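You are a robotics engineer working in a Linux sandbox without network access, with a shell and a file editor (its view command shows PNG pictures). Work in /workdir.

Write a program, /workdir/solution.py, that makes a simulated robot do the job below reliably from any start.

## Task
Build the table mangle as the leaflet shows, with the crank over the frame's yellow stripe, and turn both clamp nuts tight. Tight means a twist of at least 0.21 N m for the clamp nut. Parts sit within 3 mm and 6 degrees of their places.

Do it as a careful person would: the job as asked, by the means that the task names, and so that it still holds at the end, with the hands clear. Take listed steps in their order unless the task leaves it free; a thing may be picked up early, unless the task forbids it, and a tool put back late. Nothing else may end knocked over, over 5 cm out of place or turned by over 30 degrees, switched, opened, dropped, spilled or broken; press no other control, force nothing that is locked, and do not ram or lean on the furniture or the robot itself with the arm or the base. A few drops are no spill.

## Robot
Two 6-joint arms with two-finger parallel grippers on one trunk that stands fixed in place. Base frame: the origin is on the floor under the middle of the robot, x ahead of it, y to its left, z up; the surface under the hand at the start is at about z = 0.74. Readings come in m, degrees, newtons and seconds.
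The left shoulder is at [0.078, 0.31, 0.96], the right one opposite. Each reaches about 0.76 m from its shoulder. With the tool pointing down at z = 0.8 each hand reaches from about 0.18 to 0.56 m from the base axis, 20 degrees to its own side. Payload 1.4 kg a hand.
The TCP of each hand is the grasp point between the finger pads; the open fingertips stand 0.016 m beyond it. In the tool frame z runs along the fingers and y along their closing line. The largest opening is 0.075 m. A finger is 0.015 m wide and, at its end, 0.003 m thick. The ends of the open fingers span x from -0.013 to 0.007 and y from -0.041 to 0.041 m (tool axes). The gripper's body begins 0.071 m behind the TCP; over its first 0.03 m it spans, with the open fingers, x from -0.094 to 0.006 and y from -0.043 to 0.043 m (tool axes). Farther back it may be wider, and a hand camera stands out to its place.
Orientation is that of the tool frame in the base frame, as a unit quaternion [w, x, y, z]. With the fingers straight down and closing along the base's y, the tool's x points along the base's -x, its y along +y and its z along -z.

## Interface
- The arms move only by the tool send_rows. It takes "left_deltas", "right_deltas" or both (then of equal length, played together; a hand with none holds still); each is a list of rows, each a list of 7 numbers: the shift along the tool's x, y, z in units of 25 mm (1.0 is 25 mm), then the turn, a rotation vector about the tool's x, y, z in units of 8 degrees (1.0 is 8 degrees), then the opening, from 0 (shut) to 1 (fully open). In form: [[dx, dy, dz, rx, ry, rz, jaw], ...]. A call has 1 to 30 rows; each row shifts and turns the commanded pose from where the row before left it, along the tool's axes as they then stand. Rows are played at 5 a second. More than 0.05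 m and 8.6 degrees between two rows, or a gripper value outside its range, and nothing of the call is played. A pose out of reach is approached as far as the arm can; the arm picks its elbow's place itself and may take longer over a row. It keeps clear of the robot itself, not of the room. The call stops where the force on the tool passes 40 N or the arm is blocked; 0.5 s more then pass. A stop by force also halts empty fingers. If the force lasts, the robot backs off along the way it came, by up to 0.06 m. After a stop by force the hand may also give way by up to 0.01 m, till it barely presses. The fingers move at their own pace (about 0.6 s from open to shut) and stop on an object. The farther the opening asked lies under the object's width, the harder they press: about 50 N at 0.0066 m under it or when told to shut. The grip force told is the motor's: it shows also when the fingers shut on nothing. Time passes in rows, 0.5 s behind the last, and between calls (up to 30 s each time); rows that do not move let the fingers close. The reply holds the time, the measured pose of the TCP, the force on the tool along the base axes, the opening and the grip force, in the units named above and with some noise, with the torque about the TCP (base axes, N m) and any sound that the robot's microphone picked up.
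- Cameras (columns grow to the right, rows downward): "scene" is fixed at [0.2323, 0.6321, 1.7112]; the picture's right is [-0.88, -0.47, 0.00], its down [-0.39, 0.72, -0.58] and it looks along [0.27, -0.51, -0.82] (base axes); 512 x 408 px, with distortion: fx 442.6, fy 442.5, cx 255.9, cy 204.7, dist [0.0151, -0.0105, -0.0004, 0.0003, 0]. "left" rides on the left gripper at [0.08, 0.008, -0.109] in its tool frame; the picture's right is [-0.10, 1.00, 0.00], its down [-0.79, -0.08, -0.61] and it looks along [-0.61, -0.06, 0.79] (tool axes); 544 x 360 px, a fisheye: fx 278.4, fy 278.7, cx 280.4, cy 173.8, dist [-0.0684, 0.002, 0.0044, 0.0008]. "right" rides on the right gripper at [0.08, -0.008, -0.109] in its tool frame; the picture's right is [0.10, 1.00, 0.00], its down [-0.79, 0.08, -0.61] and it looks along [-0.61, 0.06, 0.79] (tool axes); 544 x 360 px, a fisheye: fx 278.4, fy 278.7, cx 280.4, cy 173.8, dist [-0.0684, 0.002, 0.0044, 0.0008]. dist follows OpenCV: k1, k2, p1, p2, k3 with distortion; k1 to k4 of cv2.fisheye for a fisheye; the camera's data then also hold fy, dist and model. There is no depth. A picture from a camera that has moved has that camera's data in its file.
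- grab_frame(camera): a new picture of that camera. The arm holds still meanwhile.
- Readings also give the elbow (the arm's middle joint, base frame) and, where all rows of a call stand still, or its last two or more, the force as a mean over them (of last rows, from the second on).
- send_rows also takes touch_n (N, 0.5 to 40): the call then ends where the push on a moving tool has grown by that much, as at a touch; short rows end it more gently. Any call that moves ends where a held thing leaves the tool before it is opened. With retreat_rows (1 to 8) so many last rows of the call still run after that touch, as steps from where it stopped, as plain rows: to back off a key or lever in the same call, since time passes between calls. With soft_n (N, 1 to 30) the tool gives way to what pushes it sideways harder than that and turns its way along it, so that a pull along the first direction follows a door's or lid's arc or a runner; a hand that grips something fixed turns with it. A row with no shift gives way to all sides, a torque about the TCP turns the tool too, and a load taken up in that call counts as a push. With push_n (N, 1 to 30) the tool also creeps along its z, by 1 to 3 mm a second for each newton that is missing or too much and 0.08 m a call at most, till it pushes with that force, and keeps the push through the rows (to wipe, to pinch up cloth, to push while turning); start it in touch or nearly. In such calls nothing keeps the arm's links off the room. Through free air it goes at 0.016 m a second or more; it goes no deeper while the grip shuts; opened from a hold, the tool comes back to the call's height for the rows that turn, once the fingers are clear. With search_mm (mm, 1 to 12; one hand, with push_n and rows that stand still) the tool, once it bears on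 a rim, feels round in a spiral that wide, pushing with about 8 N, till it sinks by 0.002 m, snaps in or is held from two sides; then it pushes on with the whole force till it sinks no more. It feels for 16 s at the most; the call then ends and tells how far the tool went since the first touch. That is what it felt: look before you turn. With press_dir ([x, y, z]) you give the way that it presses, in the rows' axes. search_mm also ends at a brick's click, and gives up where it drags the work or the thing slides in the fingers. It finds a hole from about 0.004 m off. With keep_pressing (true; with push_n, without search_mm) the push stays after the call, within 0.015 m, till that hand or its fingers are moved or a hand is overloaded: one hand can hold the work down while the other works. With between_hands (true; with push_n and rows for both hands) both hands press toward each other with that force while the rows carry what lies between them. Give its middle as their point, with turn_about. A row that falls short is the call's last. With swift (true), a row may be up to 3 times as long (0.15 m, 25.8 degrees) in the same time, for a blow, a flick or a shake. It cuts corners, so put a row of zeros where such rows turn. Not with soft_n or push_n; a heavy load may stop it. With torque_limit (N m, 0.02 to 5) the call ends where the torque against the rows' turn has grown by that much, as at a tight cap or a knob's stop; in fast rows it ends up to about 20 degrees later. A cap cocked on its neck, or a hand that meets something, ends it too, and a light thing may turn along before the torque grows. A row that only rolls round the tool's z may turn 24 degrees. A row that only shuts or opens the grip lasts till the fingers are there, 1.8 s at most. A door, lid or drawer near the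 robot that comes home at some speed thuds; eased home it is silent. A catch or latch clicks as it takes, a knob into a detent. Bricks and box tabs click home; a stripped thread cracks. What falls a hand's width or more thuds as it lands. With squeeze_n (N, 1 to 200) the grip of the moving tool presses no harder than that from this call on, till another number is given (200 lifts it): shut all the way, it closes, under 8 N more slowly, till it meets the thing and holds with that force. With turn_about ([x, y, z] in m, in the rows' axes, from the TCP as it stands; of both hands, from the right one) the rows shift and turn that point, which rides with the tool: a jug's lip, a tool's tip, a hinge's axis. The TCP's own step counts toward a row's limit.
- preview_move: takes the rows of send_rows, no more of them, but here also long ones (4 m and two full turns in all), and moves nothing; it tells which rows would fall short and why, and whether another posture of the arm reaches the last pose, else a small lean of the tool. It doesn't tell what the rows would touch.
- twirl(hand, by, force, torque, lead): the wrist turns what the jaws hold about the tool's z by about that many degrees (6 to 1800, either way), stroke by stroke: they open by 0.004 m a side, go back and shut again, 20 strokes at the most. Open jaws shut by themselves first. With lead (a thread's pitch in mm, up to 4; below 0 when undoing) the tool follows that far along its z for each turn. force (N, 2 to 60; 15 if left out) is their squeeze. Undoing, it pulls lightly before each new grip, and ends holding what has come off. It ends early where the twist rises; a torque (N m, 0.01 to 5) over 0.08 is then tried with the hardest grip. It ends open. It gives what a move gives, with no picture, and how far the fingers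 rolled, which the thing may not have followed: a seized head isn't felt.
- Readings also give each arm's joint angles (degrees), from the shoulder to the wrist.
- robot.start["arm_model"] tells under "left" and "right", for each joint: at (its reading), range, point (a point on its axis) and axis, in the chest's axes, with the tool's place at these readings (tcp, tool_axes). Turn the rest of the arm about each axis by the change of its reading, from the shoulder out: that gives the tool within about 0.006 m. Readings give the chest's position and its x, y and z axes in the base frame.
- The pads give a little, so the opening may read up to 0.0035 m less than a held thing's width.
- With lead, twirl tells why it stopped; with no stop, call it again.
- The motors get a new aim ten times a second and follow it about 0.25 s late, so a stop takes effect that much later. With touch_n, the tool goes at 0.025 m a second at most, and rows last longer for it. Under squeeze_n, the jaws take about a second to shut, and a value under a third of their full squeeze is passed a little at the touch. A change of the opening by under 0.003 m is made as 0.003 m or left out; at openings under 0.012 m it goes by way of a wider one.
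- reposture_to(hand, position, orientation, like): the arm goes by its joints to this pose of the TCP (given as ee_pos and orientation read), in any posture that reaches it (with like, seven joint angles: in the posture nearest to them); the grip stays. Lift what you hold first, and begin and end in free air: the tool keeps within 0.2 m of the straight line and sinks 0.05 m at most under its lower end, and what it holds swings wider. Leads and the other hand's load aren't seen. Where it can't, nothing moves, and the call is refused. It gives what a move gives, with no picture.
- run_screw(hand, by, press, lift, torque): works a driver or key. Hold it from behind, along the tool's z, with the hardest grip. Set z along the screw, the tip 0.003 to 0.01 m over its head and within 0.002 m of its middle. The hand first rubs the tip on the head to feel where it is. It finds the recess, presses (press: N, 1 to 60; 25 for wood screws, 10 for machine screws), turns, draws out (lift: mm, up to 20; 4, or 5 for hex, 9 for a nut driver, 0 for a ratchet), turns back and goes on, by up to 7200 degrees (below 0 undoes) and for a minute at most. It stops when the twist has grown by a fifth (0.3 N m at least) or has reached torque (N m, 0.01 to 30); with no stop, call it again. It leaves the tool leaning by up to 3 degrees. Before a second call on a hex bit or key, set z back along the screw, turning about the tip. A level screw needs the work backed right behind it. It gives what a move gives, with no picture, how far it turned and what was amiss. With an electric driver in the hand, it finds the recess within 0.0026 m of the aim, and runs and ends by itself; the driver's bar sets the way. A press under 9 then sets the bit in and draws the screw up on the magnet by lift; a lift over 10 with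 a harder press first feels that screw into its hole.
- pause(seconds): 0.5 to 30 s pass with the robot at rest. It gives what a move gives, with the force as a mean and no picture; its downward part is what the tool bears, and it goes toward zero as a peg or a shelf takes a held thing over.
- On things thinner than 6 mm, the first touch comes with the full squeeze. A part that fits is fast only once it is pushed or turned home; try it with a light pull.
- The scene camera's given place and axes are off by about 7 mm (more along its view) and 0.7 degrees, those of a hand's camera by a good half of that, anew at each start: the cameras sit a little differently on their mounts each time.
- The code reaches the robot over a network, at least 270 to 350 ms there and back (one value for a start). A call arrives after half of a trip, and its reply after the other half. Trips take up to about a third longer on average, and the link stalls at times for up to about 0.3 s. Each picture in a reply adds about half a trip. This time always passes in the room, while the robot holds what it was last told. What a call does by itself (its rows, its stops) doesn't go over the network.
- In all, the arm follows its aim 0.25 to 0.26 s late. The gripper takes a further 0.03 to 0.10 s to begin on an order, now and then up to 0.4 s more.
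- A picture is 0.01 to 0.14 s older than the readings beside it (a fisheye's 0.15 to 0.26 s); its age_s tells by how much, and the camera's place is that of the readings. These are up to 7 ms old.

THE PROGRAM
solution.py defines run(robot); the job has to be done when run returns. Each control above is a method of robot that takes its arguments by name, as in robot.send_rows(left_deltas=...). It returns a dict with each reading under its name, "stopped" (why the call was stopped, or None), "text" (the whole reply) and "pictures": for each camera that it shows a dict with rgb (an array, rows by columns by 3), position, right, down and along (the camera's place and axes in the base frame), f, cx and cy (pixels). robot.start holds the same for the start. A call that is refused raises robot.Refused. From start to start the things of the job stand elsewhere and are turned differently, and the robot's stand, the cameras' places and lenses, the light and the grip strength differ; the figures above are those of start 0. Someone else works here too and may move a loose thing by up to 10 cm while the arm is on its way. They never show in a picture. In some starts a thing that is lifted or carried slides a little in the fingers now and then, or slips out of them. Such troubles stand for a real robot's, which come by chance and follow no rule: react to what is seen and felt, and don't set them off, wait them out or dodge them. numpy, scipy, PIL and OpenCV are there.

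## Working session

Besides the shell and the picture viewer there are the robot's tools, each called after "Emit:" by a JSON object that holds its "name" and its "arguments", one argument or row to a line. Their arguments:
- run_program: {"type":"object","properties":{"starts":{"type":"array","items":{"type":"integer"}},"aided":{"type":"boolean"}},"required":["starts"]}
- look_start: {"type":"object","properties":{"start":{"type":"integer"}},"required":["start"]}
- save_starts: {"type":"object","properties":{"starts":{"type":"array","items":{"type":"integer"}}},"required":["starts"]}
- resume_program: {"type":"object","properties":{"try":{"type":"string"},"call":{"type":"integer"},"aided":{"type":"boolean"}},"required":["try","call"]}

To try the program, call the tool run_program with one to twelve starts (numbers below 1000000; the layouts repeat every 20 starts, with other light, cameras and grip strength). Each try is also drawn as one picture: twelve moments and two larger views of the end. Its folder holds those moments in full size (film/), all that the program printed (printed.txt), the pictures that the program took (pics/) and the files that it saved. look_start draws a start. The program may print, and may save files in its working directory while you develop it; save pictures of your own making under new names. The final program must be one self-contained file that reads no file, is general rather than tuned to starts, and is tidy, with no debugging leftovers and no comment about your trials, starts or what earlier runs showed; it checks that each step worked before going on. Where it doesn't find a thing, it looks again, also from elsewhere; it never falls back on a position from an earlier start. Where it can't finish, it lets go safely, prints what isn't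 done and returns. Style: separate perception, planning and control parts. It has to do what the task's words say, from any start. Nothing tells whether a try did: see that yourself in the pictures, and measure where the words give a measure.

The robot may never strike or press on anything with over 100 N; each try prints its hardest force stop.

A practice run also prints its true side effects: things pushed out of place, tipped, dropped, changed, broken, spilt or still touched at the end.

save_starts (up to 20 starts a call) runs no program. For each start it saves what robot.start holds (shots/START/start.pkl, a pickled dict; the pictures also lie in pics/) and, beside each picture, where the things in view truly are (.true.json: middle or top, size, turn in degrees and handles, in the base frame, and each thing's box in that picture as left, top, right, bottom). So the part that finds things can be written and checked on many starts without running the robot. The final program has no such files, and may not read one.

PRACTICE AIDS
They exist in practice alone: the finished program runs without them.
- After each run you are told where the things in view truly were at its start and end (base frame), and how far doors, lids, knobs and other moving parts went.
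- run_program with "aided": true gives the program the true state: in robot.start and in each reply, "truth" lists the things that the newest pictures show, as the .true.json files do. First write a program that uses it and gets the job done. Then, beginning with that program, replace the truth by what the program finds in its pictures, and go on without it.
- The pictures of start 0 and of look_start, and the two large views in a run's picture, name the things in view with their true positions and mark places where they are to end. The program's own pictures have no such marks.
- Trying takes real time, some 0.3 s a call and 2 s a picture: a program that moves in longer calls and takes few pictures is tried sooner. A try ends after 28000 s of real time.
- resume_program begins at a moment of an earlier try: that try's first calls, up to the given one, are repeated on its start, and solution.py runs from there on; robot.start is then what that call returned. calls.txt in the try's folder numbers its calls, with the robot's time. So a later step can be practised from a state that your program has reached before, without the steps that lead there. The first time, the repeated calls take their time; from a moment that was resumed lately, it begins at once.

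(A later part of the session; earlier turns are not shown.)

```bash
cd /workdir && cat src/g2_sight.py src/i_control.py
```

```text
# ======================================================================================
# Perception: keeping track of the things
# ======================================================================================

SUPPORTS = {RACK: (BOARD,), ROLLER_REST: (CRANK_ROLLER, PRESSURE_ROLLER)}
BULKY = (FRAME, BAR, PAN, PRESSURE_ROLLER, CRANK_ROLLER)
SEARCH_ORDER = (*BULKY, SPRING, NUT, BOARD, BLOCK, *SUPPORTS)
SURE, PLAUSIBLE = 0.85, 0.45
Trial = collections.namedtuple("Trial", "rating kind T cov")


class Sight:
    """Takes pictures and keeps the belief about the arms and the things up to date."""

    def __init__(self, robot, belief, rigs):
        self.robot, self.belief, self.rigs = robot, belief, rigs
        self.things = [Thing(belief, kind) for kind in SEARCH_ORDER for _ in kind.seats or [None]]
        self.frame, self.frame_misses = self.things[0], 0
        self.ground = Ground(np.ones(Ground.CELLS, bool), np.zeros(Ground.CELLS, bool))

    def missing(self):
        """The things of the job whose place isn't known."""
        return [thing for thing in self.things if thing.lost and thing.kind not in SUPPORTS]

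    def look(self, rig, fingers=False):
        """Takes a picture. It is older than its reading, so it is taken anew if the hand was still moving."""
        for _ in range(3):
            picture = Picture(self.robot.grab_frame(camera=rig.side)["pictures"][rig.side])
            picture.rig, picture.reading = rig, picture.T @ inv(rig.mount)
            moved = np.greater(gap(forward(rig.side, rig.joints.q), picture.reading), (3.3 * MM, 0.5)).any()
            rig.follow(picture.reading)
            if not moved:
                break
        picture.hands = {each: (each.shape, each.joints.q) for each in self.rigs}
        return self.place(picture, fingers)

    def place(self, picture, fingers=False):
        """Works out where a hand's picture was taken from, by the frame where that is in view."""
        rig, hand = picture.rig, picture.hands[picture.rig][0]
        rig.follow(picture.reading)
        if fingers:
            fit = Fit(picture, hand, inv(rig.camera.T), rig.hand.doubt(rig.camera), [])
            if fit.score > 0.45:
                self.belief.learn(rig.camera, rig.hand, fit)
        picture.own = [(hand, inv(rig.camera.T))]
        if not self.frame.lost:
            score = self.spot(picture, self.frame, lying(FRAME, self.frame.T, 10, 4))
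            if score is not None:
                self.frame_misses = 0 if score > 0.3 else self.frame_misses + 1
        picture.T = rig.camera.pose()
        return picture

    def others(self, picture, thing):
        """What else the picture shows, with poses in its camera."""
        C = inv(picture.rig.camera.pose())
        hands = [(shape, C @ rig.tool_at(q)) for rig, (shape, q) in picture.hands.items() if rig is not picture.rig]
        return picture.own + hands + [(other.kind.shape, C @ other.pose())
                                      for other in self.things if other is not thing and not other.lost]

    def spot(self, picture, thing, wider=None):
        """Fits a thing where it is believed to be, and learns from that. If the view is good but the fit
        is not, the thing may have shifted by the covariance `wider`.

        Returns the score, or 0 if the thing isn't there, or None if the picture can't tell."""
        camera, others = picture.rig.camera, self.others(picture, thing)
        T, doubt = thing.seen_from(camera)[0], thing.doubt(camera)
        fit = Fit(picture, thing.kind.shape, T, doubt, others)
        least, plenty = (50, 200) if thing is self.frame else (12, 12)
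        good_view = np.sum(Outline(picture, thing.kind.shape, T, others).scale < 4) >= plenty
        if wider is not None and good_view and (fit.score < 0.55 or fit.surprise > 3.5):
            shifted = Fit(picture, thing.kind.shape, T, doubt + wider, others)
            needed = max(0.38, fit.score + 0.1 - 0.03 * max(fit.surprise - 1, 0))
            needed = 0.2 + (needed - 0.2) * max(1, min(fit.count / max(shifted.count, 1), 1.5))
            if shifted.count >= plenty and shifted.score > needed and shifted.surprise < 4:
                thing.loosen(wider)
                fit = shifted
        seen = fit.count >= least and fit.surprise < 5.5 and fit.score > (0.25 if fit.surprise < 3 else 0.35)
        if seen:
            self.belief.learn(camera, thing, fit)
            return fit.score
        return 0 if good_view and (fit.score < 0.18 or thing is self.frame) else None

    def try_out(self, thing, trial, views):
        """Puts a thing as the trial has it and fits it in the views that show it best. Returns how well that goes."""
        probes = apply(trial.T, trial.kind.shape.probes)[None]
        thing.kind = trial.kind
        thing.put(None, trial.T, trial.cov)
        ratings = []
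        for view in sorted(views, key=lambda view: -view.look_up(probes, by_depth=True)[1].sum())[:4]:
            picture = view.picture
            picture.rig.follow(picture.reading)
            score = self.spot(picture, thing) or 0
            T, others = thing.seen_from(picture.rig.camera)[0], self.others(picture, thing)
            pattern = view.pattern(thing.kind.shape, T, others) if thing.kind.small else 0
            ratings.append(score and score + 0.5 * (view.agreement(thing.kind, T, others) + pattern))
            if ratings == [0, 0]:
                break
        return np.mean(ratings)

    def cover_known(self, views):
        for view in views:
            view.picture.rig.follow(view.picture.reading)
            view.cover([body for body in self.others(view.picture, None)
                        if all(body[0] is not kind.shape for kind in SUPPORTS)])

    def rate(self, thing, views, trial):
        """A likely pose as it is after fitting, with a better rating."""
        with self.belief.on_trial():
            rating = 0.3 * trial.rating + self.try_out(thing, trial, views)
            rating -= 0.25 * sum(kind is trial.kind and gap(thing.T, T)[0] < 0.03 for kind, T in thing.not_at)
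            return trial._replace(rating=rating, T=pose(thing.T[:3, :3], (*thing.T[:2, 3], trial.T[2, 3])))

    def lies_in(self, views, part):
        """Trials, the best first, for each way in which a small part may lie where it is believed to be."""
        corners = apply(part.pose(), part.kind.shape.corners)
        place = pose(rz(heading(part.pose())), (*corners.mean(0)[:2], corners[:, 2].min()))
        guesses = [Trial(0, lie, place @ pose(rz(yaw)), somewhere_near(lie, 0.5))
                   for lie in part.kind.proper.lies for yaw in range(0, 360, 360 if lie.spin == 2 else 30)]
        return sorted((self.rate(part, views, guess) for guess in guesses), key=lambda trial: -trial.rating)

    def inspect(self, picture, part, wider):
        """Spots a part on the table. A small one that fits poorly may turn out to lie in another way."""
        score = self.spot(picture, part, wider)
        if part.kind.small and (score or 0) < 0.55:
            views = [View(picture)]
            best = self.lies_in(views, part)[0]
            believed = self.rate(part, views, Trial(0, part.kind, part.pose(), somewhere_near(part.kind, 0.5)))
            if best.rating > max(believed.rating + 0.15, 0.65):
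                return self.try_out(part, best, views)
        return score

    def scope(self, kind):
        """The cells and yaws at which to seek a kind. A support lies square under what it bears."""
        known = [thing for thing in self.things if not thing.lost]
        allowed = Ground.distances(self.ground.table if kind in BULKY else self.ground.bare) > 0.02
        if kind not in SUPPORTS:
            allowed &= ~Ground.footprint([thing.body for thing in known if thing.kind.small])
            return allowed, np.arange(0, 180, 180 if kind.spin == 2 else 15 if kind.small else 2 if kind is BOARD else 4)
        borne = [upright(thing.kind, thing.pose()) for thing in known if thing.kind in SUPPORTS[kind]]
        strips = [np.all(np.abs(apply(inv(T), Ground.places(0))[..., :2]) < (0.012, kind.shape.high[1] - 0.02), -1)
                  for T in borne]
        return allowed & np.any(strips, 0), np.array([heading(T) for T in borne] or [0])

    def guesses(self, kind, views, rank, count):
        """First guesses for a kind that lies level at one of its perches."""
        perch, slack = kind.perches[rank]
        places = likely_places(views, kind, perch * MM, self.ground.table, *self.scope(kind), count)
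        return [Trial(rating - rank / 3, kind, T, somewhere_near(kind, slack))
                for rating, place in places if rating > 0.6 * places[0][0] for T in ways_to_lie(kind, place)]

    def candidates(self, thing, views):
        """Trials for a thing anywhere on the table, the best first."""
        kind, trials, guesses = thing.kind.proper, [], []
        for rank in range(len(kind.perches)):
            trials += [self.rate(thing, views, guess) for guess in self.guesses(kind, views, rank, 2 if kind is FRAME else 4)]
            best = max((trial.rating for trial in trials), default=0)
            if best > SURE:
                break
        if thing.fell_from is not None:
            known = [other.body for other in self.things if not other.lost]
            guesses += [Trial(0.5, kind, T, in_own_axes(kind, np.eye(3), spread(4, np.array([7, 3, 3]))))
                        for T in fallen_poses(views, kind, thing.fell_from, known, 8)]
        if thing.fell_from is not None or best < 0.7:
            guesses += [guess for lie in kind.lies[1:] for guess in self.guesses(lie, views, 0, 2)]
        return sorted(trials + [self.rate(thing, views, guess) for guess in guesses], key=lambda trial: -trial.rating)

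    def find(self, thing, views):
        """Searches the whole table for a thing. Returns the poses that call for a closer look."""
        self.cover_known(views)
        trials = self.candidates(thing, views)
        if not trials:
            return []
        best = trials[0]
        if best.rating > PLAUSIBLE:
            thing.lost = not self.try_out(thing, best, views)
        rivals = [trial.T for trial in trials if trial.rating > best.rating - 0.2 and gap(best.T, trial.T)[0] > 0.06]
        settled = best.rating > SURE and not thing.lost and not (thing.kind.small and thing.fell_from is not None)
        return [] if settled or best.rating < PLAUSIBLE / 2 else [best.T, *rivals[:1]]

    def take_stock(self, pictures):
        """Finds what is missing in the pictures of a survey, and maps the table.

        Returns the parts that are in doubt, each with the poses that it may have."""
        now = {rig: forward(rig.side, rig.joints.q) for rig in self.rigs}
        views, doubts = [View(picture) for picture in pictures], {}
        if self.frame.lost:
            self.find(self.frame, views)
            for picture in pictures + pictures:
                self.place(picture)
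        if not self.frame.lost:
            for bulky in (True, False):
                self.chart(views)
                for thing in self.things:
                    if thing.lost and (thing.kind in BULKY) == bulky:
                        doubts[thing] = self.find(thing, views)
            self.chart(views)
        for rig, T in now.items():
            rig.follow(T)
        return {thing: poses for thing, poses in doubts.items() if poses and thing.kind not in SUPPORTS}

    def chart(self, views):
        self.cover_known(views)
        known = [thing.body for thing in self.things if not thing.lost]
        self.ground = map_ground(views, known, self.frame.T[0, 3] + 0.08)
# ======================================================================================
# Control: soft joints with friction, driven through rows
# ======================================================================================

STIFFNESS = np.array([75, 75, 75, 9.5, 9.5, 9.5])
DEAD_BAND = np.array([0.35, 0.55, 0.55, 0.4, 0.4, 0.4])
DITHER = DEAD_BAND * [1, 1, -1, 1, -1, 1]
FULL_OPENING = 0.075


class Setback(Exception):
    """Something didn't go as planned; the step is tried again from what is known now."""


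class Arm(Rig):
    """An arm with the joint angles that it was last ordered to, and what it holds."""

    def __init__(self, belief, side, reading):
        super().__init__(belief, side, reading)
        self.order, self.jaw = self.joints.q.copy(), self.opening
        self.held = self.hold = None

    def order_for(self, q, force=(0, 0, 0), bearing=1.0):
        """The order under which the arm stands at q, bears its load and exerts the force."""
        H = forward(self.side, q)
        torque = joint_twists(self.side, q, H[:3, 3])[:3].T @ force
        if self.held:
            middle = (H @ self.held.T)[:3, 3]
            torque += joint_twists(self.side, q, middle)[2] * self.held.kind.weight * bearing
        return q + np.degrees(torque / STIFFNESS)

    def near_ends(self):
        """Which joints may be at their lower and at their upper stops, whatever they read."""
        return self.joints.q < JOINT_LOW + 6, self.joints.q > JOINT_HIGH - 6

    def holds(self):
        return abs(self.opening - self.held.kind.width) < 6 * MM

    def aim(self, H):
        q = self.joints_for(H)
        if joint_room(q) < 0.5:
            raise Setback("a pose is out of reach")
        return q

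    def line(self, H, step, start=None):
        """Joint angles along the straight line to a pose."""
        start = self.hand.pose() if start is None else start
        distance, angle = gap(start, H)
        shares = np.linspace(0, 1, int((distance + 4 * MM * angle) / step) + 2)[1:]
        return [self.aim(blend(start, H, share)) for share in shares]

    def rows(self, orders):
        poses = [forward(self.side, q) for q in (self.order, *orders)]
        steps = [inv(a) @ b for a, b in zip(poses, poses[1:])]
        return [[*map(float, np.r_[T[:3, 3] / 0.025, np.degrees(rotvec(T[:3, :3])) / 8,
                                   np.clip(self.jaw / FULL_OPENING, 0, 1)])] for T in steps]

    def off_trunk(self, orders):
        return [q for q in orders if off_trunk(self, q, self.opening, 0.01) > 2 * MM] or orders


def in_steps(orders):
    """The arms' orders, with more between those that are too far apart for one row."""
    fine = {arm: [] for arm in orders}
    for goals in zip(*orders.values()):
        steps = [(arm, (fine[arm] or [arm.order])[-1], goal) for arm, goal in zip(orders, goals)]
        size = max(np.divide(gap(forward(arm.side, a), forward(arm.side, b)), (0.044, 7.8)).max() for arm, a, b in steps)
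        for arm, a, b in steps:
            fine[arm] += list(np.linspace(a, b, int(size) + 2)[1:])
    return fine


def paced(side, path):
    """Joint angles, one for each row, that start and end a path gently."""
    fine = np.vstack([np.linspace(a, b, 12, endpoint=False) for a, b in zip(path, path[1:])] + [path[-1]])
    poses = [forward(side, q) for q in fine]
    rows = np.cumsum([0] + [max(*np.divide(gap(a, b), (0.03, 5.5)), 1e-6) for a, b in zip(poses, poses[1:])])
    time = np.linspace(0, 1, int(rows[-1]) + 3)[1:]
    along = rows[-1] * (time - 0.35 * np.sin(2 * np.pi * time) / (2 * np.pi))
    return list(np.array([np.interp(along, rows, angles) for angles in fine.T]).T)


def dithered(orders, size=1.5):
    """A fine tremble keeps the joints from sticking."""
    return [q + DITHER * a * (-1) ** n for n, (q, a) in enumerate(zip(orders, np.ones(len(orders)) * size))]


def fading(q, rows=14, size=2.6):
    return dithered([q] * rows, np.linspace(size, 0.8, rows)) + [q]


class Drive:
    """Sends orders to the arms and keeps their readings."""

    def __init__(self, robot, arms):
        self.robot, self.arms, self.reply = robot, arms, robot.start

    def play(self, orders, **options):
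        """Plays lists of orders of equal length, one for each moving arm. Returns why it stopped."""
        orders = in_steps({arm: arm.off_trunk(qs) if len(orders) == 1 else qs for arm, qs in orders.items()})
        for first in range(0, len(next(iter(orders.values()))), 30):
            batch = {arm: qs[first:first + 30] for arm, qs in orders.items()}
            rows = {arm.side + "_deltas": arm.rows(qs) for arm, qs in batch.items()}
            try:
                self.reply = self.robot.send_rows(**rows, **options)
            except self.robot.Refused as refusal:
                raise Setback(f"a move was refused: {refusal}") from refusal
            for arm in self.arms:
                arm.read(self.reply)
            stopped = self.reply["stopped"] or ("out of reach" in self.reply["text"] and "out of reach")
            for arm, qs in batch.items():
                arm.order = arm.joints.q.copy() if stopped else qs[-1]
                if stopped == "out of reach":
                    arm.order = np.select(arm.near_ends(), (JOINT_LOW, JOINT_HIGH), arm.order)
            if stopped:
                return stopped
        return None

    def bear(self, arm, orders):
        """Plays orders that nothing should stop."""
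        stopped = self.play({arm: orders})
        if stopped:
            raise Setback(f"the {arm.side} arm was stopped: {stopped}")

    def move(self, arm, qs, settle=False):
        """Moves through free air. Where the arm comes to rest also shows what its order truly is."""
        orders = [arm.order_for(q) for q in qs]
        self.bear(arm, orders + (fading(orders[-1]) if settle else []))
        lead = arm.order - arm.order_for(arm.joints.q)
        low, high = arm.near_ends()
        lead[np.where(lead > 0, high, low)] = 0
        arm.order = arm.order - (0.75 * lead if settle else lead - np.clip(lead, -1.5 * DEAD_BAND, 1.5 * DEAD_BAND))

    def follow(self, arm, path, settle=False):
        """Goes along a path, and steadies the arm before a narrow end of it."""
        qs = dithered(path.out, 1.0) + paced(arm.side, path.across)
        if path.spare < 0.012:
            self.move(arm, qs, settle=True)
            qs = []
        self.move(arm, qs + dithered(path.into, 1.0), settle)

    def align(self, arm, H, points, tolerance):
        """Brings the tool to H, till these points of it lie within the tolerance of their places.

        Returns whether it had to move."""
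        def miss():
            return np.linalg.norm((apply(arm.hand.pose(), points) - apply(H, points)) * [1, 1, 0.4], axis=1).max()

        for moves in range(2):
            if miss() < tolerance * (1 + 0.15 * moves):
                return moves > 0
            self.move(arm, arm.line(H, 0.008), settle=True)
        if miss() > 7 * MM:
            raise Setback(f"something holds the {arm.side} hand up")
        return True

    def twist(self, arm):
        """The torque with which the hand turns clockwise, seen from above."""
        return self.reply[arm.side + "_wrist_torque"][2]

    def set_jaws(self, openings, **options):
        for arm, opening in openings.items():
            arm.jaw = opening
        self.play({arm: [arm.order] * 3 for arm in openings}, **options)

    def relax(self, *arms):
        """Takes the strain off arms that grip something which stands by itself."""
        self.play({arm: list(np.linspace(arm.order, arm.order_for(arm.joints.q, bearing=0), 6)[1:]) for arm in arms})
```

```bash
cd /workdir && cat src/h_planning.py
```

```text
# ======================================================================================
# Planning: free room and paths
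# ======================================================================================

def separation(a, A, b, B, most):
    """A lower bound of the distance between two shapes at their poses, up to `most`."""
    T = inv(B) @ A
    middle = apply(T, a.middle)
    if np.linalg.norm(middle - np.clip(middle, b.low, b.high)) > a.radius + most:
        return most
    return min(b.distance(apply(T, a.probes), most), a.distance(apply(inv(T), b.probes), most))


def hand_bodies(side, H, opening):
    return [(shape, H) for shape in hand_shape(side, round(opening / MM))]


def link_bodies(rig, q):
    chain = rig.joints.stand.T @ links(rig.side, q + rig.joints.offsets)
    return list(zip((UPPER_ARM_SHAPE, FOREARM_SHAPE, WRIST_SHAPE), chain[1:]))


def off_trunk(rig, q, opening, most):
    """How far the hand keeps from the trunk as the robot reckons it, which is by the readings."""
    return min(separation(*body, TRUNK_SHAPE, np.eye(4), most)
               for body in hand_bodies(rig.side, forward(rig.side, q), opening))


class Room:
    """What is in the way: shapes at their poses, the table, and tall things of unknown shape.

    taken: places that have turned out to be no good for setting something down."""

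    def __init__(self, ground, obstacles, taken=()):
        self.ground, self.obstacles, self.taken = ground, list(obstacles), list(taken)

    def plus(self, obstacles):
        return Room(self.ground, self.obstacles + list(obstacles), self.taken)

    def clearance(self, movers, most, need=-1.0):
        """The least distance from the movers to anything; the search ends below `need`."""
        for shape, T in movers:
            points = apply(T, shape.corners)
            most = min(most, points[:, 2].min() - TABLE + 3 * MM, self.ground.from_tall(points))
            if shape is not FOREARM_SHAPE:
                most = separation(shape, T, TRUNK_SHAPE, np.eye(4), most)
            for other, place in self.obstacles:
                if most < need:
                    return most
                most = separation(shape, T, other, place, max(most, 0)) if most > 0 else min(
                    most, separation(shape, T, other, place, 0))
        return most

    def round_arm(self, rig, q, opening, most, need=-1.0, load=None):
        """The clearance of an arm at these joint angles. load: a shape and its pose in the hand."""
        H = rig.tool_at(q)
        movers = hand_bodies(rig.side, H, opening) + link_bodies(rig, q)[1:] + ([(load[0], H @ load[1])] if load else [])
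        return min(self.clearance(movers, most, need), off_trunk(rig, q, opening, most + 6 * MM) - 6 * MM)


FREE = 0.02
Path = collections.namedtuple("Path", "out across into spare")


def straight_out(rig, q, clearance, least):
    """The roomiest straight line from q into free air: its joint angles and their clearances."""
    H, best = rig.tool_at(q), (math.inf, None, None)
    behind, inward = unit((H[:3, 0] - H[:3, 2]) * [1, 1, 0]), unit((arm_base(rig.side) - H[:3, 3]) * [1, 1, 0])
    for direction in (UP, -H[:3, 2], behind, behind + UP, 0.3 * inward + UP, inward + UP, UP - 0.3 * inward,
                      0.4 * UP + H[:3, 1], 0.4 * UP - H[:3, 1]):
        qs, spares = [q], [clearance(q, FREE + 2 * MM, -1)]
        while len(qs) < 26 and spares[-1] >= least:
            qs.append(rig.joints_for(shift(*0.008 * len(qs) * unit(direction)) @ H))
            cost = np.sum(1 / (np.maximum(spares, 0) + 3 * MM) ** 2)
            if joint_room(qs[-1]) < 2 or cost > best[0]:
                break
            spares.append(clearance(qs[-1], FREE + 2 * MM, least))
            if spares[-1] > FREE + MM:
                best = (cost, qs, spares)
                break
    return best[1:]


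def winding_out(rig, q, clearance, least):
    """The same for a way that takes each step toward more room."""
    random, qs, spares = np.random.default_rng(0), [q], [clearance(q, FREE + 2 * MM, -1)]
    for _ in range(40):
        H, steps = rig.tool_at(qs[-1]), []
        for direction in unit(random.normal(size=(16, 3)) + 0.7 * UP):
            step = rig.joints_for(shift(*0.006 * direction) @ H @ pose(rot(0.015 * random.normal(size=3))))
            spare = clearance(step, FREE + 2 * MM, least) if joint_room(step) > 2 else -1
            if spare >= least:
                steps.append((spare + MM * direction[2] + 0.1 * MM * min(joint_room(step), 15), step, spare))
        if steps:
            _, step, spare = max(steps, key=lambda way: way[0])
            qs.append(step)
            spares.append(spare)
            if spare > FREE + MM:
                return qs, spares
    return None, None


def way_out(rig, q, clearance):
    """Joint angles that lead from q into free air, and the least clearance on the way."""
    at_first = clearance(q, FREE + 2 * MM, -1)
    if at_first > FREE + MM:
        return [q], FREE
    for search in (straight_out, winding_out):
        qs, spares = search(rig, q, clearance, min(at_first - MM, 4 * MM))
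        if qs:
            return qs, min(spares)
    return None, None


def way_across(rig, start, goal, clearance):
    """Joint angles that join two poses in free air, by way of raised poses where need be."""
    def length(a, b):
        return np.linalg.norm((a - b) * [8, 8, 8, 4, 4, 3]) * MM

    def passable(a, b):
        shares = np.linspace(0, 1, int(length(a, b) / 0.015) + 3)[1:-1]
        return all(clearance(a + share * (b - a), FREE, FREE - 2 * MM) >= FREE - 2 * MM
                   for share in shares[np.argsort(np.arange(len(shares)) % 5, kind="stable")])

    random, nodes, known = np.random.default_rng(0), [start, goal], {}
    for batch in (0, 16, 30, 60, 100):
        for _ in range(batch):
            share = np.clip(random.uniform(-0.3, 1.3), 0, 1)
            T = forward(rig.side, start + share * (goal - start) + random.normal(size=6) * [5, 0, 0, 0, 4, 8] * batch / 30)
            inward = unit((arm_base(rig.side) - T[:3, 3]) * [1, 1, 0])
            lean = rot(np.cross(UP, inward) * random.uniform(0, 0.4) * random.integers(2))
            place = T[:3, 3] + inward * random.uniform(-0.02, 0.12) + UP * random.uniform(0, 1.08 - min(T[2, 3], 1.04))
            q = inverse(rig.side, pose(lean @ T[:3, :3], place))
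            if joint_room(q) > 4 and clearance(q, 1.3 * FREE, 1.2 * FREE) >= 1.2 * FREE:
                nodes.append(q)
        cost = np.array([[length(a, b) ** 1.1 + 0.03 if known.get((i, j), True) else 0
                          for j, b in enumerate(nodes)] for i, a in enumerate(nodes)])
        for _ in range(6 * len(nodes)):
            before = dijkstra(cost, indices=0, return_predecessors=True)[1]
            if before[1] < 0:
                break
            way = [1]
            while way[0] != 0:
                way.insert(0, before[way[0]])
            for i, j in zip(way, way[1:]):
                if (i, j) not in known:
                    known[i, j] = known[j, i] = passable(nodes[i], nodes[j])
                if not known[i, j]:
                    cost[i, j] = cost[j, i] = 0
                    break
            else:
                return [nodes[i] for i in way]
    return None


def plan_path(rig, room, goal, opening, load=None):
    """A way from where the arm is to the goal, or None."""
    def clearance(q, most, need):
        return room.round_arm(rig, q, opening, most, need, load)

    (out, _), (into, spare) = way_out(rig, rig.joints.q, clearance), way_out(rig, goal, clearance)
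    across = out and into and way_across(rig, out[-1], into[-1], clearance)
    return across and Path(out[1:], across, into[-2::-1], spare)


def camera_at(rig, eye, yaw, tilt):
    """The tool's pose with its camera at a place, tilted more if the wrist would be near its end; or None."""
    for more in range(0, 14, 2):
        R = tool_axes(yaw, tilt + more)
        H = pose(R, eye - R @ rig.mount[:3, 3])
        if joint_room(rig.joints_for(H)) > 6:
            return H
    return None


def vantages(rig, shape, T, room):
    """Poses of the tool from which its camera sees much of a shape, the best first."""
    middle, points = apply(T, shape.middle), apply(T, shape.probes[::len(shape.probes) // 150 + 1])
    x, y, _ = middle - arm_base(rig.side)
    views = []
    for turn, tilt, distance in itertools.product((0, 35, -35, 70, -70), (-15, 5, 25, 45), (0.2, 0.27, 0.35, 0.45)):
        R = tool_axes(math.degrees(math.atan2(y, x)) + turn, tilt)
        eye = middle - distance * R @ ry(-18) @ UP
        H = pose(R, eye - R @ rig.mount[:3, 3])
        q = rig.joints_for(H)
        if joint_room(q) > 8 and room.round_arm(rig, q, rig.opening, 0.04, 0.04) >= 0.04:
            nearness = cast([(other, shift(*-eye) @ place) for other, place in room.obstacles], unit(points - eye))[0]
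            seen = np.mean(nearness * (np.linalg.norm(points - eye, axis=1) - 2 * MM) < 1)
            views.append((seen - abs(distance - 1.8 * shape.radius) - abs(turn) / 2000 - abs(tilt - 5) / 500, H))
    return [H for _, H in sorted(views, key=lambda view: -view[0])]


def stroke(rig, centre, tilt, room):
    """The longest clockwise turn of the tool round a nut, as a list of yaws."""
    def possible(yaw):
        qs = [rig.joints_for(hold_at(centre + rise * UP, tilt, yaw)) for rise in (0.01, 0, 0.03)]
        return min(map(joint_room, qs)) > 7 and room.round_arm(rig, qs[0], NUT.width + PLAY_TO_TAKE, 0.01, 0.008) >= 0.008

    runs = itertools.groupby(np.arange(225, -225, -7.5), possible)
    return max((list(run) for reached, run in runs if reached), key=len, default=[])


# ======================================================================================
# Planning: which hand takes a part how, and where it is set down on the way
# ======================================================================================

PLAY_TO_TAKE, PLAY_TO_LEAVE = 16 * MM, 5 * MM
HOVER = 45 * MM
PAN_EDGE, PAN_LEAN = 24.3 * MM, 27
Transfer = collections.namedtuple("Transfer", "cost rig hold take leave site")


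def upright(kind, T):
    """The pose of a thing with a roller's turn about its axis left out."""
    if kind.spin != 0:
        return T
    across = unit(np.cross(UP, T[:3, 0]))
    return pose(np.c_[T[:3, 0], across, np.cross(T[:3, 0], across)], T[:3, 3])


@functools.cache
def variants(kind):
    """Turns that leave a part the same, each with a cost."""
    flips = range(0, 360, 15) if kind.spin == 2 else (0, 180) if kind.reversible else (0,)
    leans = (0, 12, -12, 25, -25) if kind.spin == 0 else (0,)
    return [(abs(lean) / 15, pose(rz(flip) @ rx(lean))) for flip in flips for lean in leans]


def seated(kind, T, seat):
    """The pose at the seat that is nearest to T among those that are as good as the seat itself."""
    if kind.spin is None:
        ways = [seat @ turn for _, turn in variants(kind)]
        return min(ways, key=lambda way: gap(way, T)[1])
    have, want = T[:3, kind.spin], seat[:3, kind.spin]
    if kind.reversible and have @ want < 0:
        want = -want
    swing = np.cross(have, want)
    return pose(rot(unit(swing) * math.atan2(np.linalg.norm(swing), have @ want)) @ T[:3, :3], seat[:3, 3])


def hold_at(point, tilt, yaw=0.0):
    """The tool's pose with its fingertips at the height of the point and their pads over it."""
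    pads = (5.5 * math.cos(math.radians(tilt)) + 7 * math.sin(math.radians(tilt))) * MM
    return pose(tool_axes(yaw, tilt), point + pads * UP) @ shift(MM, 0, -10 * MM)


@functools.cache
def holds(kind):
    """The tool's poses on a part, each with a cost. One far from the middle is a last resort."""
    return [(0.4 * rank + 10 * (abs(slide) > 40), pose(rz(flip)) @ hold_at(np.array([slide * MM, 0, kind.tip + depth * MM]), tilt))
            for rank, (tilt, slide, depth) in enumerate(kind.styles)
            for flip in ((0,) if kind.reversible else (0, 180))]


def strain(rig, poses):
    """A cost that grows as the poses come near the limits of the arm."""
    spare = math.inf
    for H in poses:
        spare = min(spare, joint_room(rig.joints_for(H)))
        if spare < 7:
            return math.inf
    return (22 / spare) ** 2


class Site:
    """A pose of a part at which a hand comes down on it, or with it, from a height.

    needs: the clearances of fingers and camera; tried: the arms and holds that have gone wrong before."""

    def __init__(self, kind, T, room, rise=HOVER, play=PLAY_TO_TAKE, needs=(3 * MM, 1.5 * MM), tried=()):
        self.kind, self.T, self.room = kind, T, room
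        self.rise, self.play, self.needs = rise, play, needs
        self.tried, self.known = tried, {}

    def best(self, rig, hold):
        """The cost and the tool's pose of the best way for this arm with that hold."""
        if (rig, hold) not in self.known:
            cost, H = self.search(rig, holds(self.kind)[hold][1])
            self.known[rig, hold] = cost + 2 * self.tried.count((rig, hold)), H
        return self.known[rig, hold]

    def search(self, rig, hold):
        best, ways = (math.inf, None), []
        if np.linalg.norm(self.T[:3, 3] - arm_base(rig.side)) > 0.8:
            return best
        for cost, turn in variants(self.kind):
            H = upright(self.kind, self.T) @ turn @ hold
            cost += strain(rig, [shift(z=self.rise) @ H, H])
            if cost < math.inf:
                ways.append((cost + (rig.joints_for(H)[5] / 120) ** 2, H))
        for cost, H in sorted(ways, key=lambda way: way[0]):
            if cost < best[0]:
                best = min(best, (cost + self.tightness(rig, H), H), key=lambda way: way[0])
        return best

    def tightness(self, rig, H):
        """A cost that grows as the hand, its camera or the arm come near something."""
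        q, opening = rig.joints_for(H), self.kind.width + self.play
        spare = off_trunk(rig, q, opening, 14 * MM) - 4 * MM
        if spare < 0:
            return math.inf
        cost = 6 * (1 - spare / (10 * MM)) ** 2
        hands, cameras = zip(*(hand_bodies(rig.side, shift(z=height) @ H, opening)
                               for height in np.linspace(0, self.rise, int(self.rise / 0.025) + 2)))
        for movers, need in zip((hands, cameras, link_bodies(rig, q)[1:]), (*self.needs, 6 * MM)):
            spare = self.room.clearance(movers, need + 6 * MM, need) - need
            if spare < 0:
                return math.inf
            cost += 3 * (1 - spare / (6 * MM)) ** 2
        return cost

    def rigs(self, rigs):
        return [rig for rig in rigs if any(self.best(rig, k)[1] is not None for k in range(len(holds(self.kind))))]


def seat_site(kind, frame, seat, room, tried=()):
    """The pan goes in near edge first, which keeps the camera beside the posts."""
    T, rise = frame @ seat, kind.entry - seat[2, 3] + 8 * MM
    if kind is PAN:
        near = -np.sign(frame[0, 1])
        T = T @ shift(y=near * PAN_EDGE) @ pose(rx(-near * PAN_LEAN)) @ shift(y=-near * PAN_EDGE)
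    need = {BOARD: -5.5 * MM, PAN: -3 * MM}.get(kind, -1.5 * MM)
    return Site(kind, T, room, rise, PLAY_TO_LEAVE, (need, 4 * MM), tried)


def direct(rigs, source, target):
    """The best single transfer between two sites, or None."""
    best = None
    for (k, (cost, _)), rig in itertools.product(enumerate(holds(source.kind)), rigs):
        first, second = sorted((source, target), key=lambda site: -len(site.known))
        if cost + first.best(rig, k)[0] < (best.cost if best else math.inf):
            cost += first.best(rig, k)[0] + second.best(rig, k)[0]
            if cost < (best.cost if best else math.inf):
                best = Transfer(cost, rig, k, source.best(rig, k)[1], target.best(rig, k)[1], target)
    return best


def free_spots(kind, room, keep_off=()):
    """Poses in which a part could lie on the table, clear of everything."""
    spare = room.ground.spare(room.obstacles + room.taken + list(keep_off))
    places = np.mgrid[0.2:0.66:0.025, -0.65:0.66:0.025].reshape(2, -1).T
    yaws = (0,) if kind.spin == 2 else range(0, 180 if kind.reversible else 360, 45 if kind.small else 15)
    probes = kind.shape.probes[::max(1, len(kind.shape.probes) // 120)]
    outline = np.vstack([probes @ rx(roll).T for roll in ((78, -78) if kind is CRANK_ROLLER else (0,))])
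    spots = []
    for yaw in yaws:
        points = places[:, None] + (outline @ rz(yaw).T)[:, :2]
        free = room.ground.lookup(spare, points).min(1) > (0.022 if kind.small else 0.018)
        spots += [pose(rz(yaw), (*place, TABLE + kind.level)) for place in places[free]]
    return spots


def tipped_up(lie, T):
    """A fallen part's pose at T, tipped so far that it settles one step nearer to upright."""
    fallen_by = math.degrees(math.acos(lie.within[2, 2]))
    T = T @ pose(ry(-73 if fallen_by < 100 else 90 - fallen_by), lie.shape.middle) @ shift(*-lie.shape.middle)
    return shift(z=TABLE - apply(T, lie.shape.corners)[:, 2].min()) @ T


def settled(kind, T):
    """The lie and the pose in which a part comes to rest that is let go on the table at T."""
    proper = T @ kind.within
    lie = max(kind.proper.lies, key=lambda lie: (proper @ inv(lie.within))[2, 2])
    T = proper @ inv(lie.within)
    return lie, seated(lie, T, pose(rz(heading(T)), (*T[:2, 3], TABLE + lie.level)))


def ranked(spots, givers, takers, near):
    """Spots in the order in which both sets of arms are likely to reach them with ease."""
    def stretch(T, rigs):
        return min(abs(np.linalg.norm((T[:3, 3] - arm_base(rig.side))[:2]) - 0.34) for rig in rigs)

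    random = np.random.default_rng(0)
    return sorted(spots, key=lambda T: stretch(T, givers) ** 2 + stretch(T, takers) ** 2
                  + 0.01 * np.linalg.norm(T[:3, 3] - near) + 0.002 * random.random())


def way_down(rig, kind, hold, room, near):
    """A transfer that leaves a part, held like this, on the table; or None."""
    ways = []
    for T in ranked(free_spots(kind, room), [rig], [rig], near)[:300]:
        site = Site(kind, T, room, play=PLAY_TO_LEAVE, needs=(-2 * MM, 0.0))
        cost, H = site.best(rig, hold)
        ways += [] if H is None else [Transfer(cost, rig, hold, None, H, site)]
        if len(ways) >= 5:
            break
    return min(ways, key=lambda way: way.cost, default=None)


def by_way_of(rigs, source, targets, room, spots, patience=150):
    """The best two transfers by way of one of the spots, or None."""
    givers, takers = source.rigs(rigs), [rig for target in targets for rig in target.rigs(rigs)]
    ways = []
    if givers and takers:
        for T in ranked(spots, givers, takers, source.T[:3, 3])[:patience]:
            spot = Site(source.kind, T, room)
            first = direct(givers, source, spot)
            ways += [[first, last] for last in (first and direct(takers, spot, t) for t in targets) if last]
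            if len(ways) >= 8:
                break
    return min(ways, key=lambda way: way[0].cost + way[1].cost, default=None)


def plan_route(rigs, source, targets, later=None, keep_off=()):
    """Transfers that bring a part to one of the targets, or None.

    With `later`, the room as it will be by then, the last one starts from a spot off `keep_off`."""
    kind, room = source.kind, source.room
    ways = [] if later else [[way] for way in (direct(rigs, source, target) for target in targets) if way]
    best = min(ways, key=lambda way: way[0].cost, default=None)
    if best and best[0].cost < 12:
        return best
    later = later or room
    spots = free_spots(kind, later, keep_off)
    way = by_way_of(rigs, source, targets, later, spots)
    if way and (not best or way[0].cost + way[1].cost + 5 < best[0].cost):
        return way
    if best or not source.rigs(rigs):
        return best
    takers = [rig for target in targets for rig in target.rigs(rigs)]
    for T in ranked(free_spots(kind, room), source.rigs(rigs), takers or rigs, source.T[:3, 3])[:40]:
        first = direct(rigs, source, Site(kind, T, room))
        way = first and by_way_of(rigs, first.site, targets, later, spots, patience=25)
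        if way:
            return [first, *way]
    return None


# ======================================================================================
# Planning: sliding the frame to where both arms reach all of it
# ======================================================================================

Pull = collections.namedtuple("Pull", "grips poses")
FRAME_RIM = FRAME.shape.probes[FRAME.shape.probes[:, 2] < 6 * MM][::3]
CRANK_ROOM = Shape([box((133, 185), (-60, 60), (15, 140), "bulk")], spacing=8)
WING_PLAY = 42 * MM


def slide(start, end):
    distance, angle = gap(start, end)
    return [blend(start, end, share) for share in np.linspace(0, 1, int(distance / 0.02 + angle / 6) + 2)]


def awkwardness(F):
    """How hard the seats are to reach with the frame there; under 4 all are easy."""
    x, y = F[:2, 3]
    return ((x - 0.41) / 0.022) ** 2 + (y / 0.04) ** 2 + (wrap(heading(F) - 90, 180) / 9) ** 2


def effort(start, end):
    distance, angle = gap(start, end)
    return 1 + 8 * distance + angle / 40


def hauling_cost(rig, G, poses, room):
    """The strain on an arm that keeps the grip G on the frame through the poses."""
    cost = strain(rig, [shift(z=HOVER) @ F @ G for F in (poses[0], poses[-1])] + [F @ G for F in poses])
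    if cost < math.inf:
        beyond = shift(*0.025 * unit((poses[-1] @ G - poses[0] @ G)[:3, 3])) @ poses[-1]
        qs = [rig.joints_for(F @ G) for F in (beyond, *poses[::2])]
        if all(q is not None and room.round_arm(rig, q, WING_PLAY, 0.011, 0.01) >= 0.01 for q in qs):
            return cost
    return math.inf


def wing_grip(rig, end, side, poses, room):
    """The best grip on a wing that this arm can keep through the poses, or None."""
    ways = []
    for tilt, y, z in ((45, 58, 62), (35, 62, 64), (55, 58, 62)):
        G = hold_at(np.array([end * 110, side * y, z]) * MM, tilt, -90 * side)
        ways.append((hauling_cost(rig, G, poses, room) + abs(tilt - 45) / 20, G))
    cost, G = min(ways, key=lambda way: way[0])
    return G if cost < math.inf else None


def two_handed(rigs, poses, room):
    """A pull with a hand on each of the near wings, or None."""
    left_end, near = np.sign(poses[-1][1, 0]), -np.sign(poses[-1][0, 1])
    grips = {rig: wing_grip(rig, SIDES[rig.side] * left_end, near, poses, room) for rig in rigs}
    return None if any(G is None for G in grips.values()) else Pull(grips, poses)


def pivots(rigs, start, room, fits):
    """The pulls by which one hand on a wing turns the frame about its far foot."""
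    for rig, (end, side), angle in itertools.product(rigs, QUARTERS, (45, -45, 28, -28, 14, -14)):
        foot = shift(*-0.145 * unit(np.array([110 * end, 70 * side])))
        poses = [start @ foot @ pose(rz(a)) @ inv(foot) for a in np.linspace(0, angle, 8)]
        G = wing_grip(rig, end, side, poses, room) if fits(poses) else None
        if G is not None:
            yield Pull({rig: G}, poses)


def plan_pulls(rigs, F, room):
    """Pulls that bring the frame to the best free place: some by one hand, and a last one by both."""
    spare = room.ground.spare(room.obstacles)
    clear = Ground.distances(~Ground.footprint(room.obstacles))

    def fits(poses):
        spares = [Ground.lookup(spare, apply(T, FRAME_RIM)).min() for T in poses]
        return min(spares[1:]) >= min(spares[0], 0.012)

    def drawback(T):
        crowded = max(0, 0.03 - Ground.lookup(clear, apply(T, np.vstack([FRAME_RIM, CRANK_ROOM.probes]))).min())
        return awkwardness(T) + (crowded / 0.018) ** 2

    def prospects(start):
        return sorted(((cost + effort(start, T), T) for cost, T in goals), key=lambda goal: goal[0])

    goals = [pose(rz(square + turn), (x, y, TABLE)) for square in (90, -90) for turn in (0, 7, -7, 14, -14)
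             for x in np.arange(0.425, 0.6, 0.01) for y in np.arange(-0.15, 0.151, 0.015)]
    goals = sorted(((drawback(T), T) for T in goals if Ground.lookup(spare, apply(T, FRAME_RIM)).min() >= 0.012),
                   key=lambda goal: goal[0])[:300]
    least, plan, beam = drawback(F), [], [(0, F, [])]
    for _ in range(6 if goals else 0):
        branches = []
        for spent, start, pulls in beam:
            open_goals = (goal for goal in prospects(start) if spent + goal[0] < least and fits(slide(start, goal[1])))
            for cost, goal in itertools.islice(open_goals, 6):
                pull = spent + cost < least and two_handed(rigs, slide(start, goal), room)
                if pull:
                    least, plan = spent + cost, pulls + [pull]
            if spent + prospects(start)[0][0] < least - 2:
                for pull in pivots(rigs, start, room, fits):
                    end = pull.poses[-1]
                    branches.append((spent + effort(start, end), end, pulls + [pull]))
        for spent, end, pulls in branches:
            if spent + drawback(end) < least:
                least, plan = spent + drawback(end), pulls
        beam = []
        for branch in sorted(branches, key=lambda branch: 0.5 * branch[0] + prospects(branch[1])[0][0]):
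            if len(beam) < 10 and all(effort(branch[1], other[1]) > 1.25 for other in beam):
                beam.append(branch)
    return plan
```

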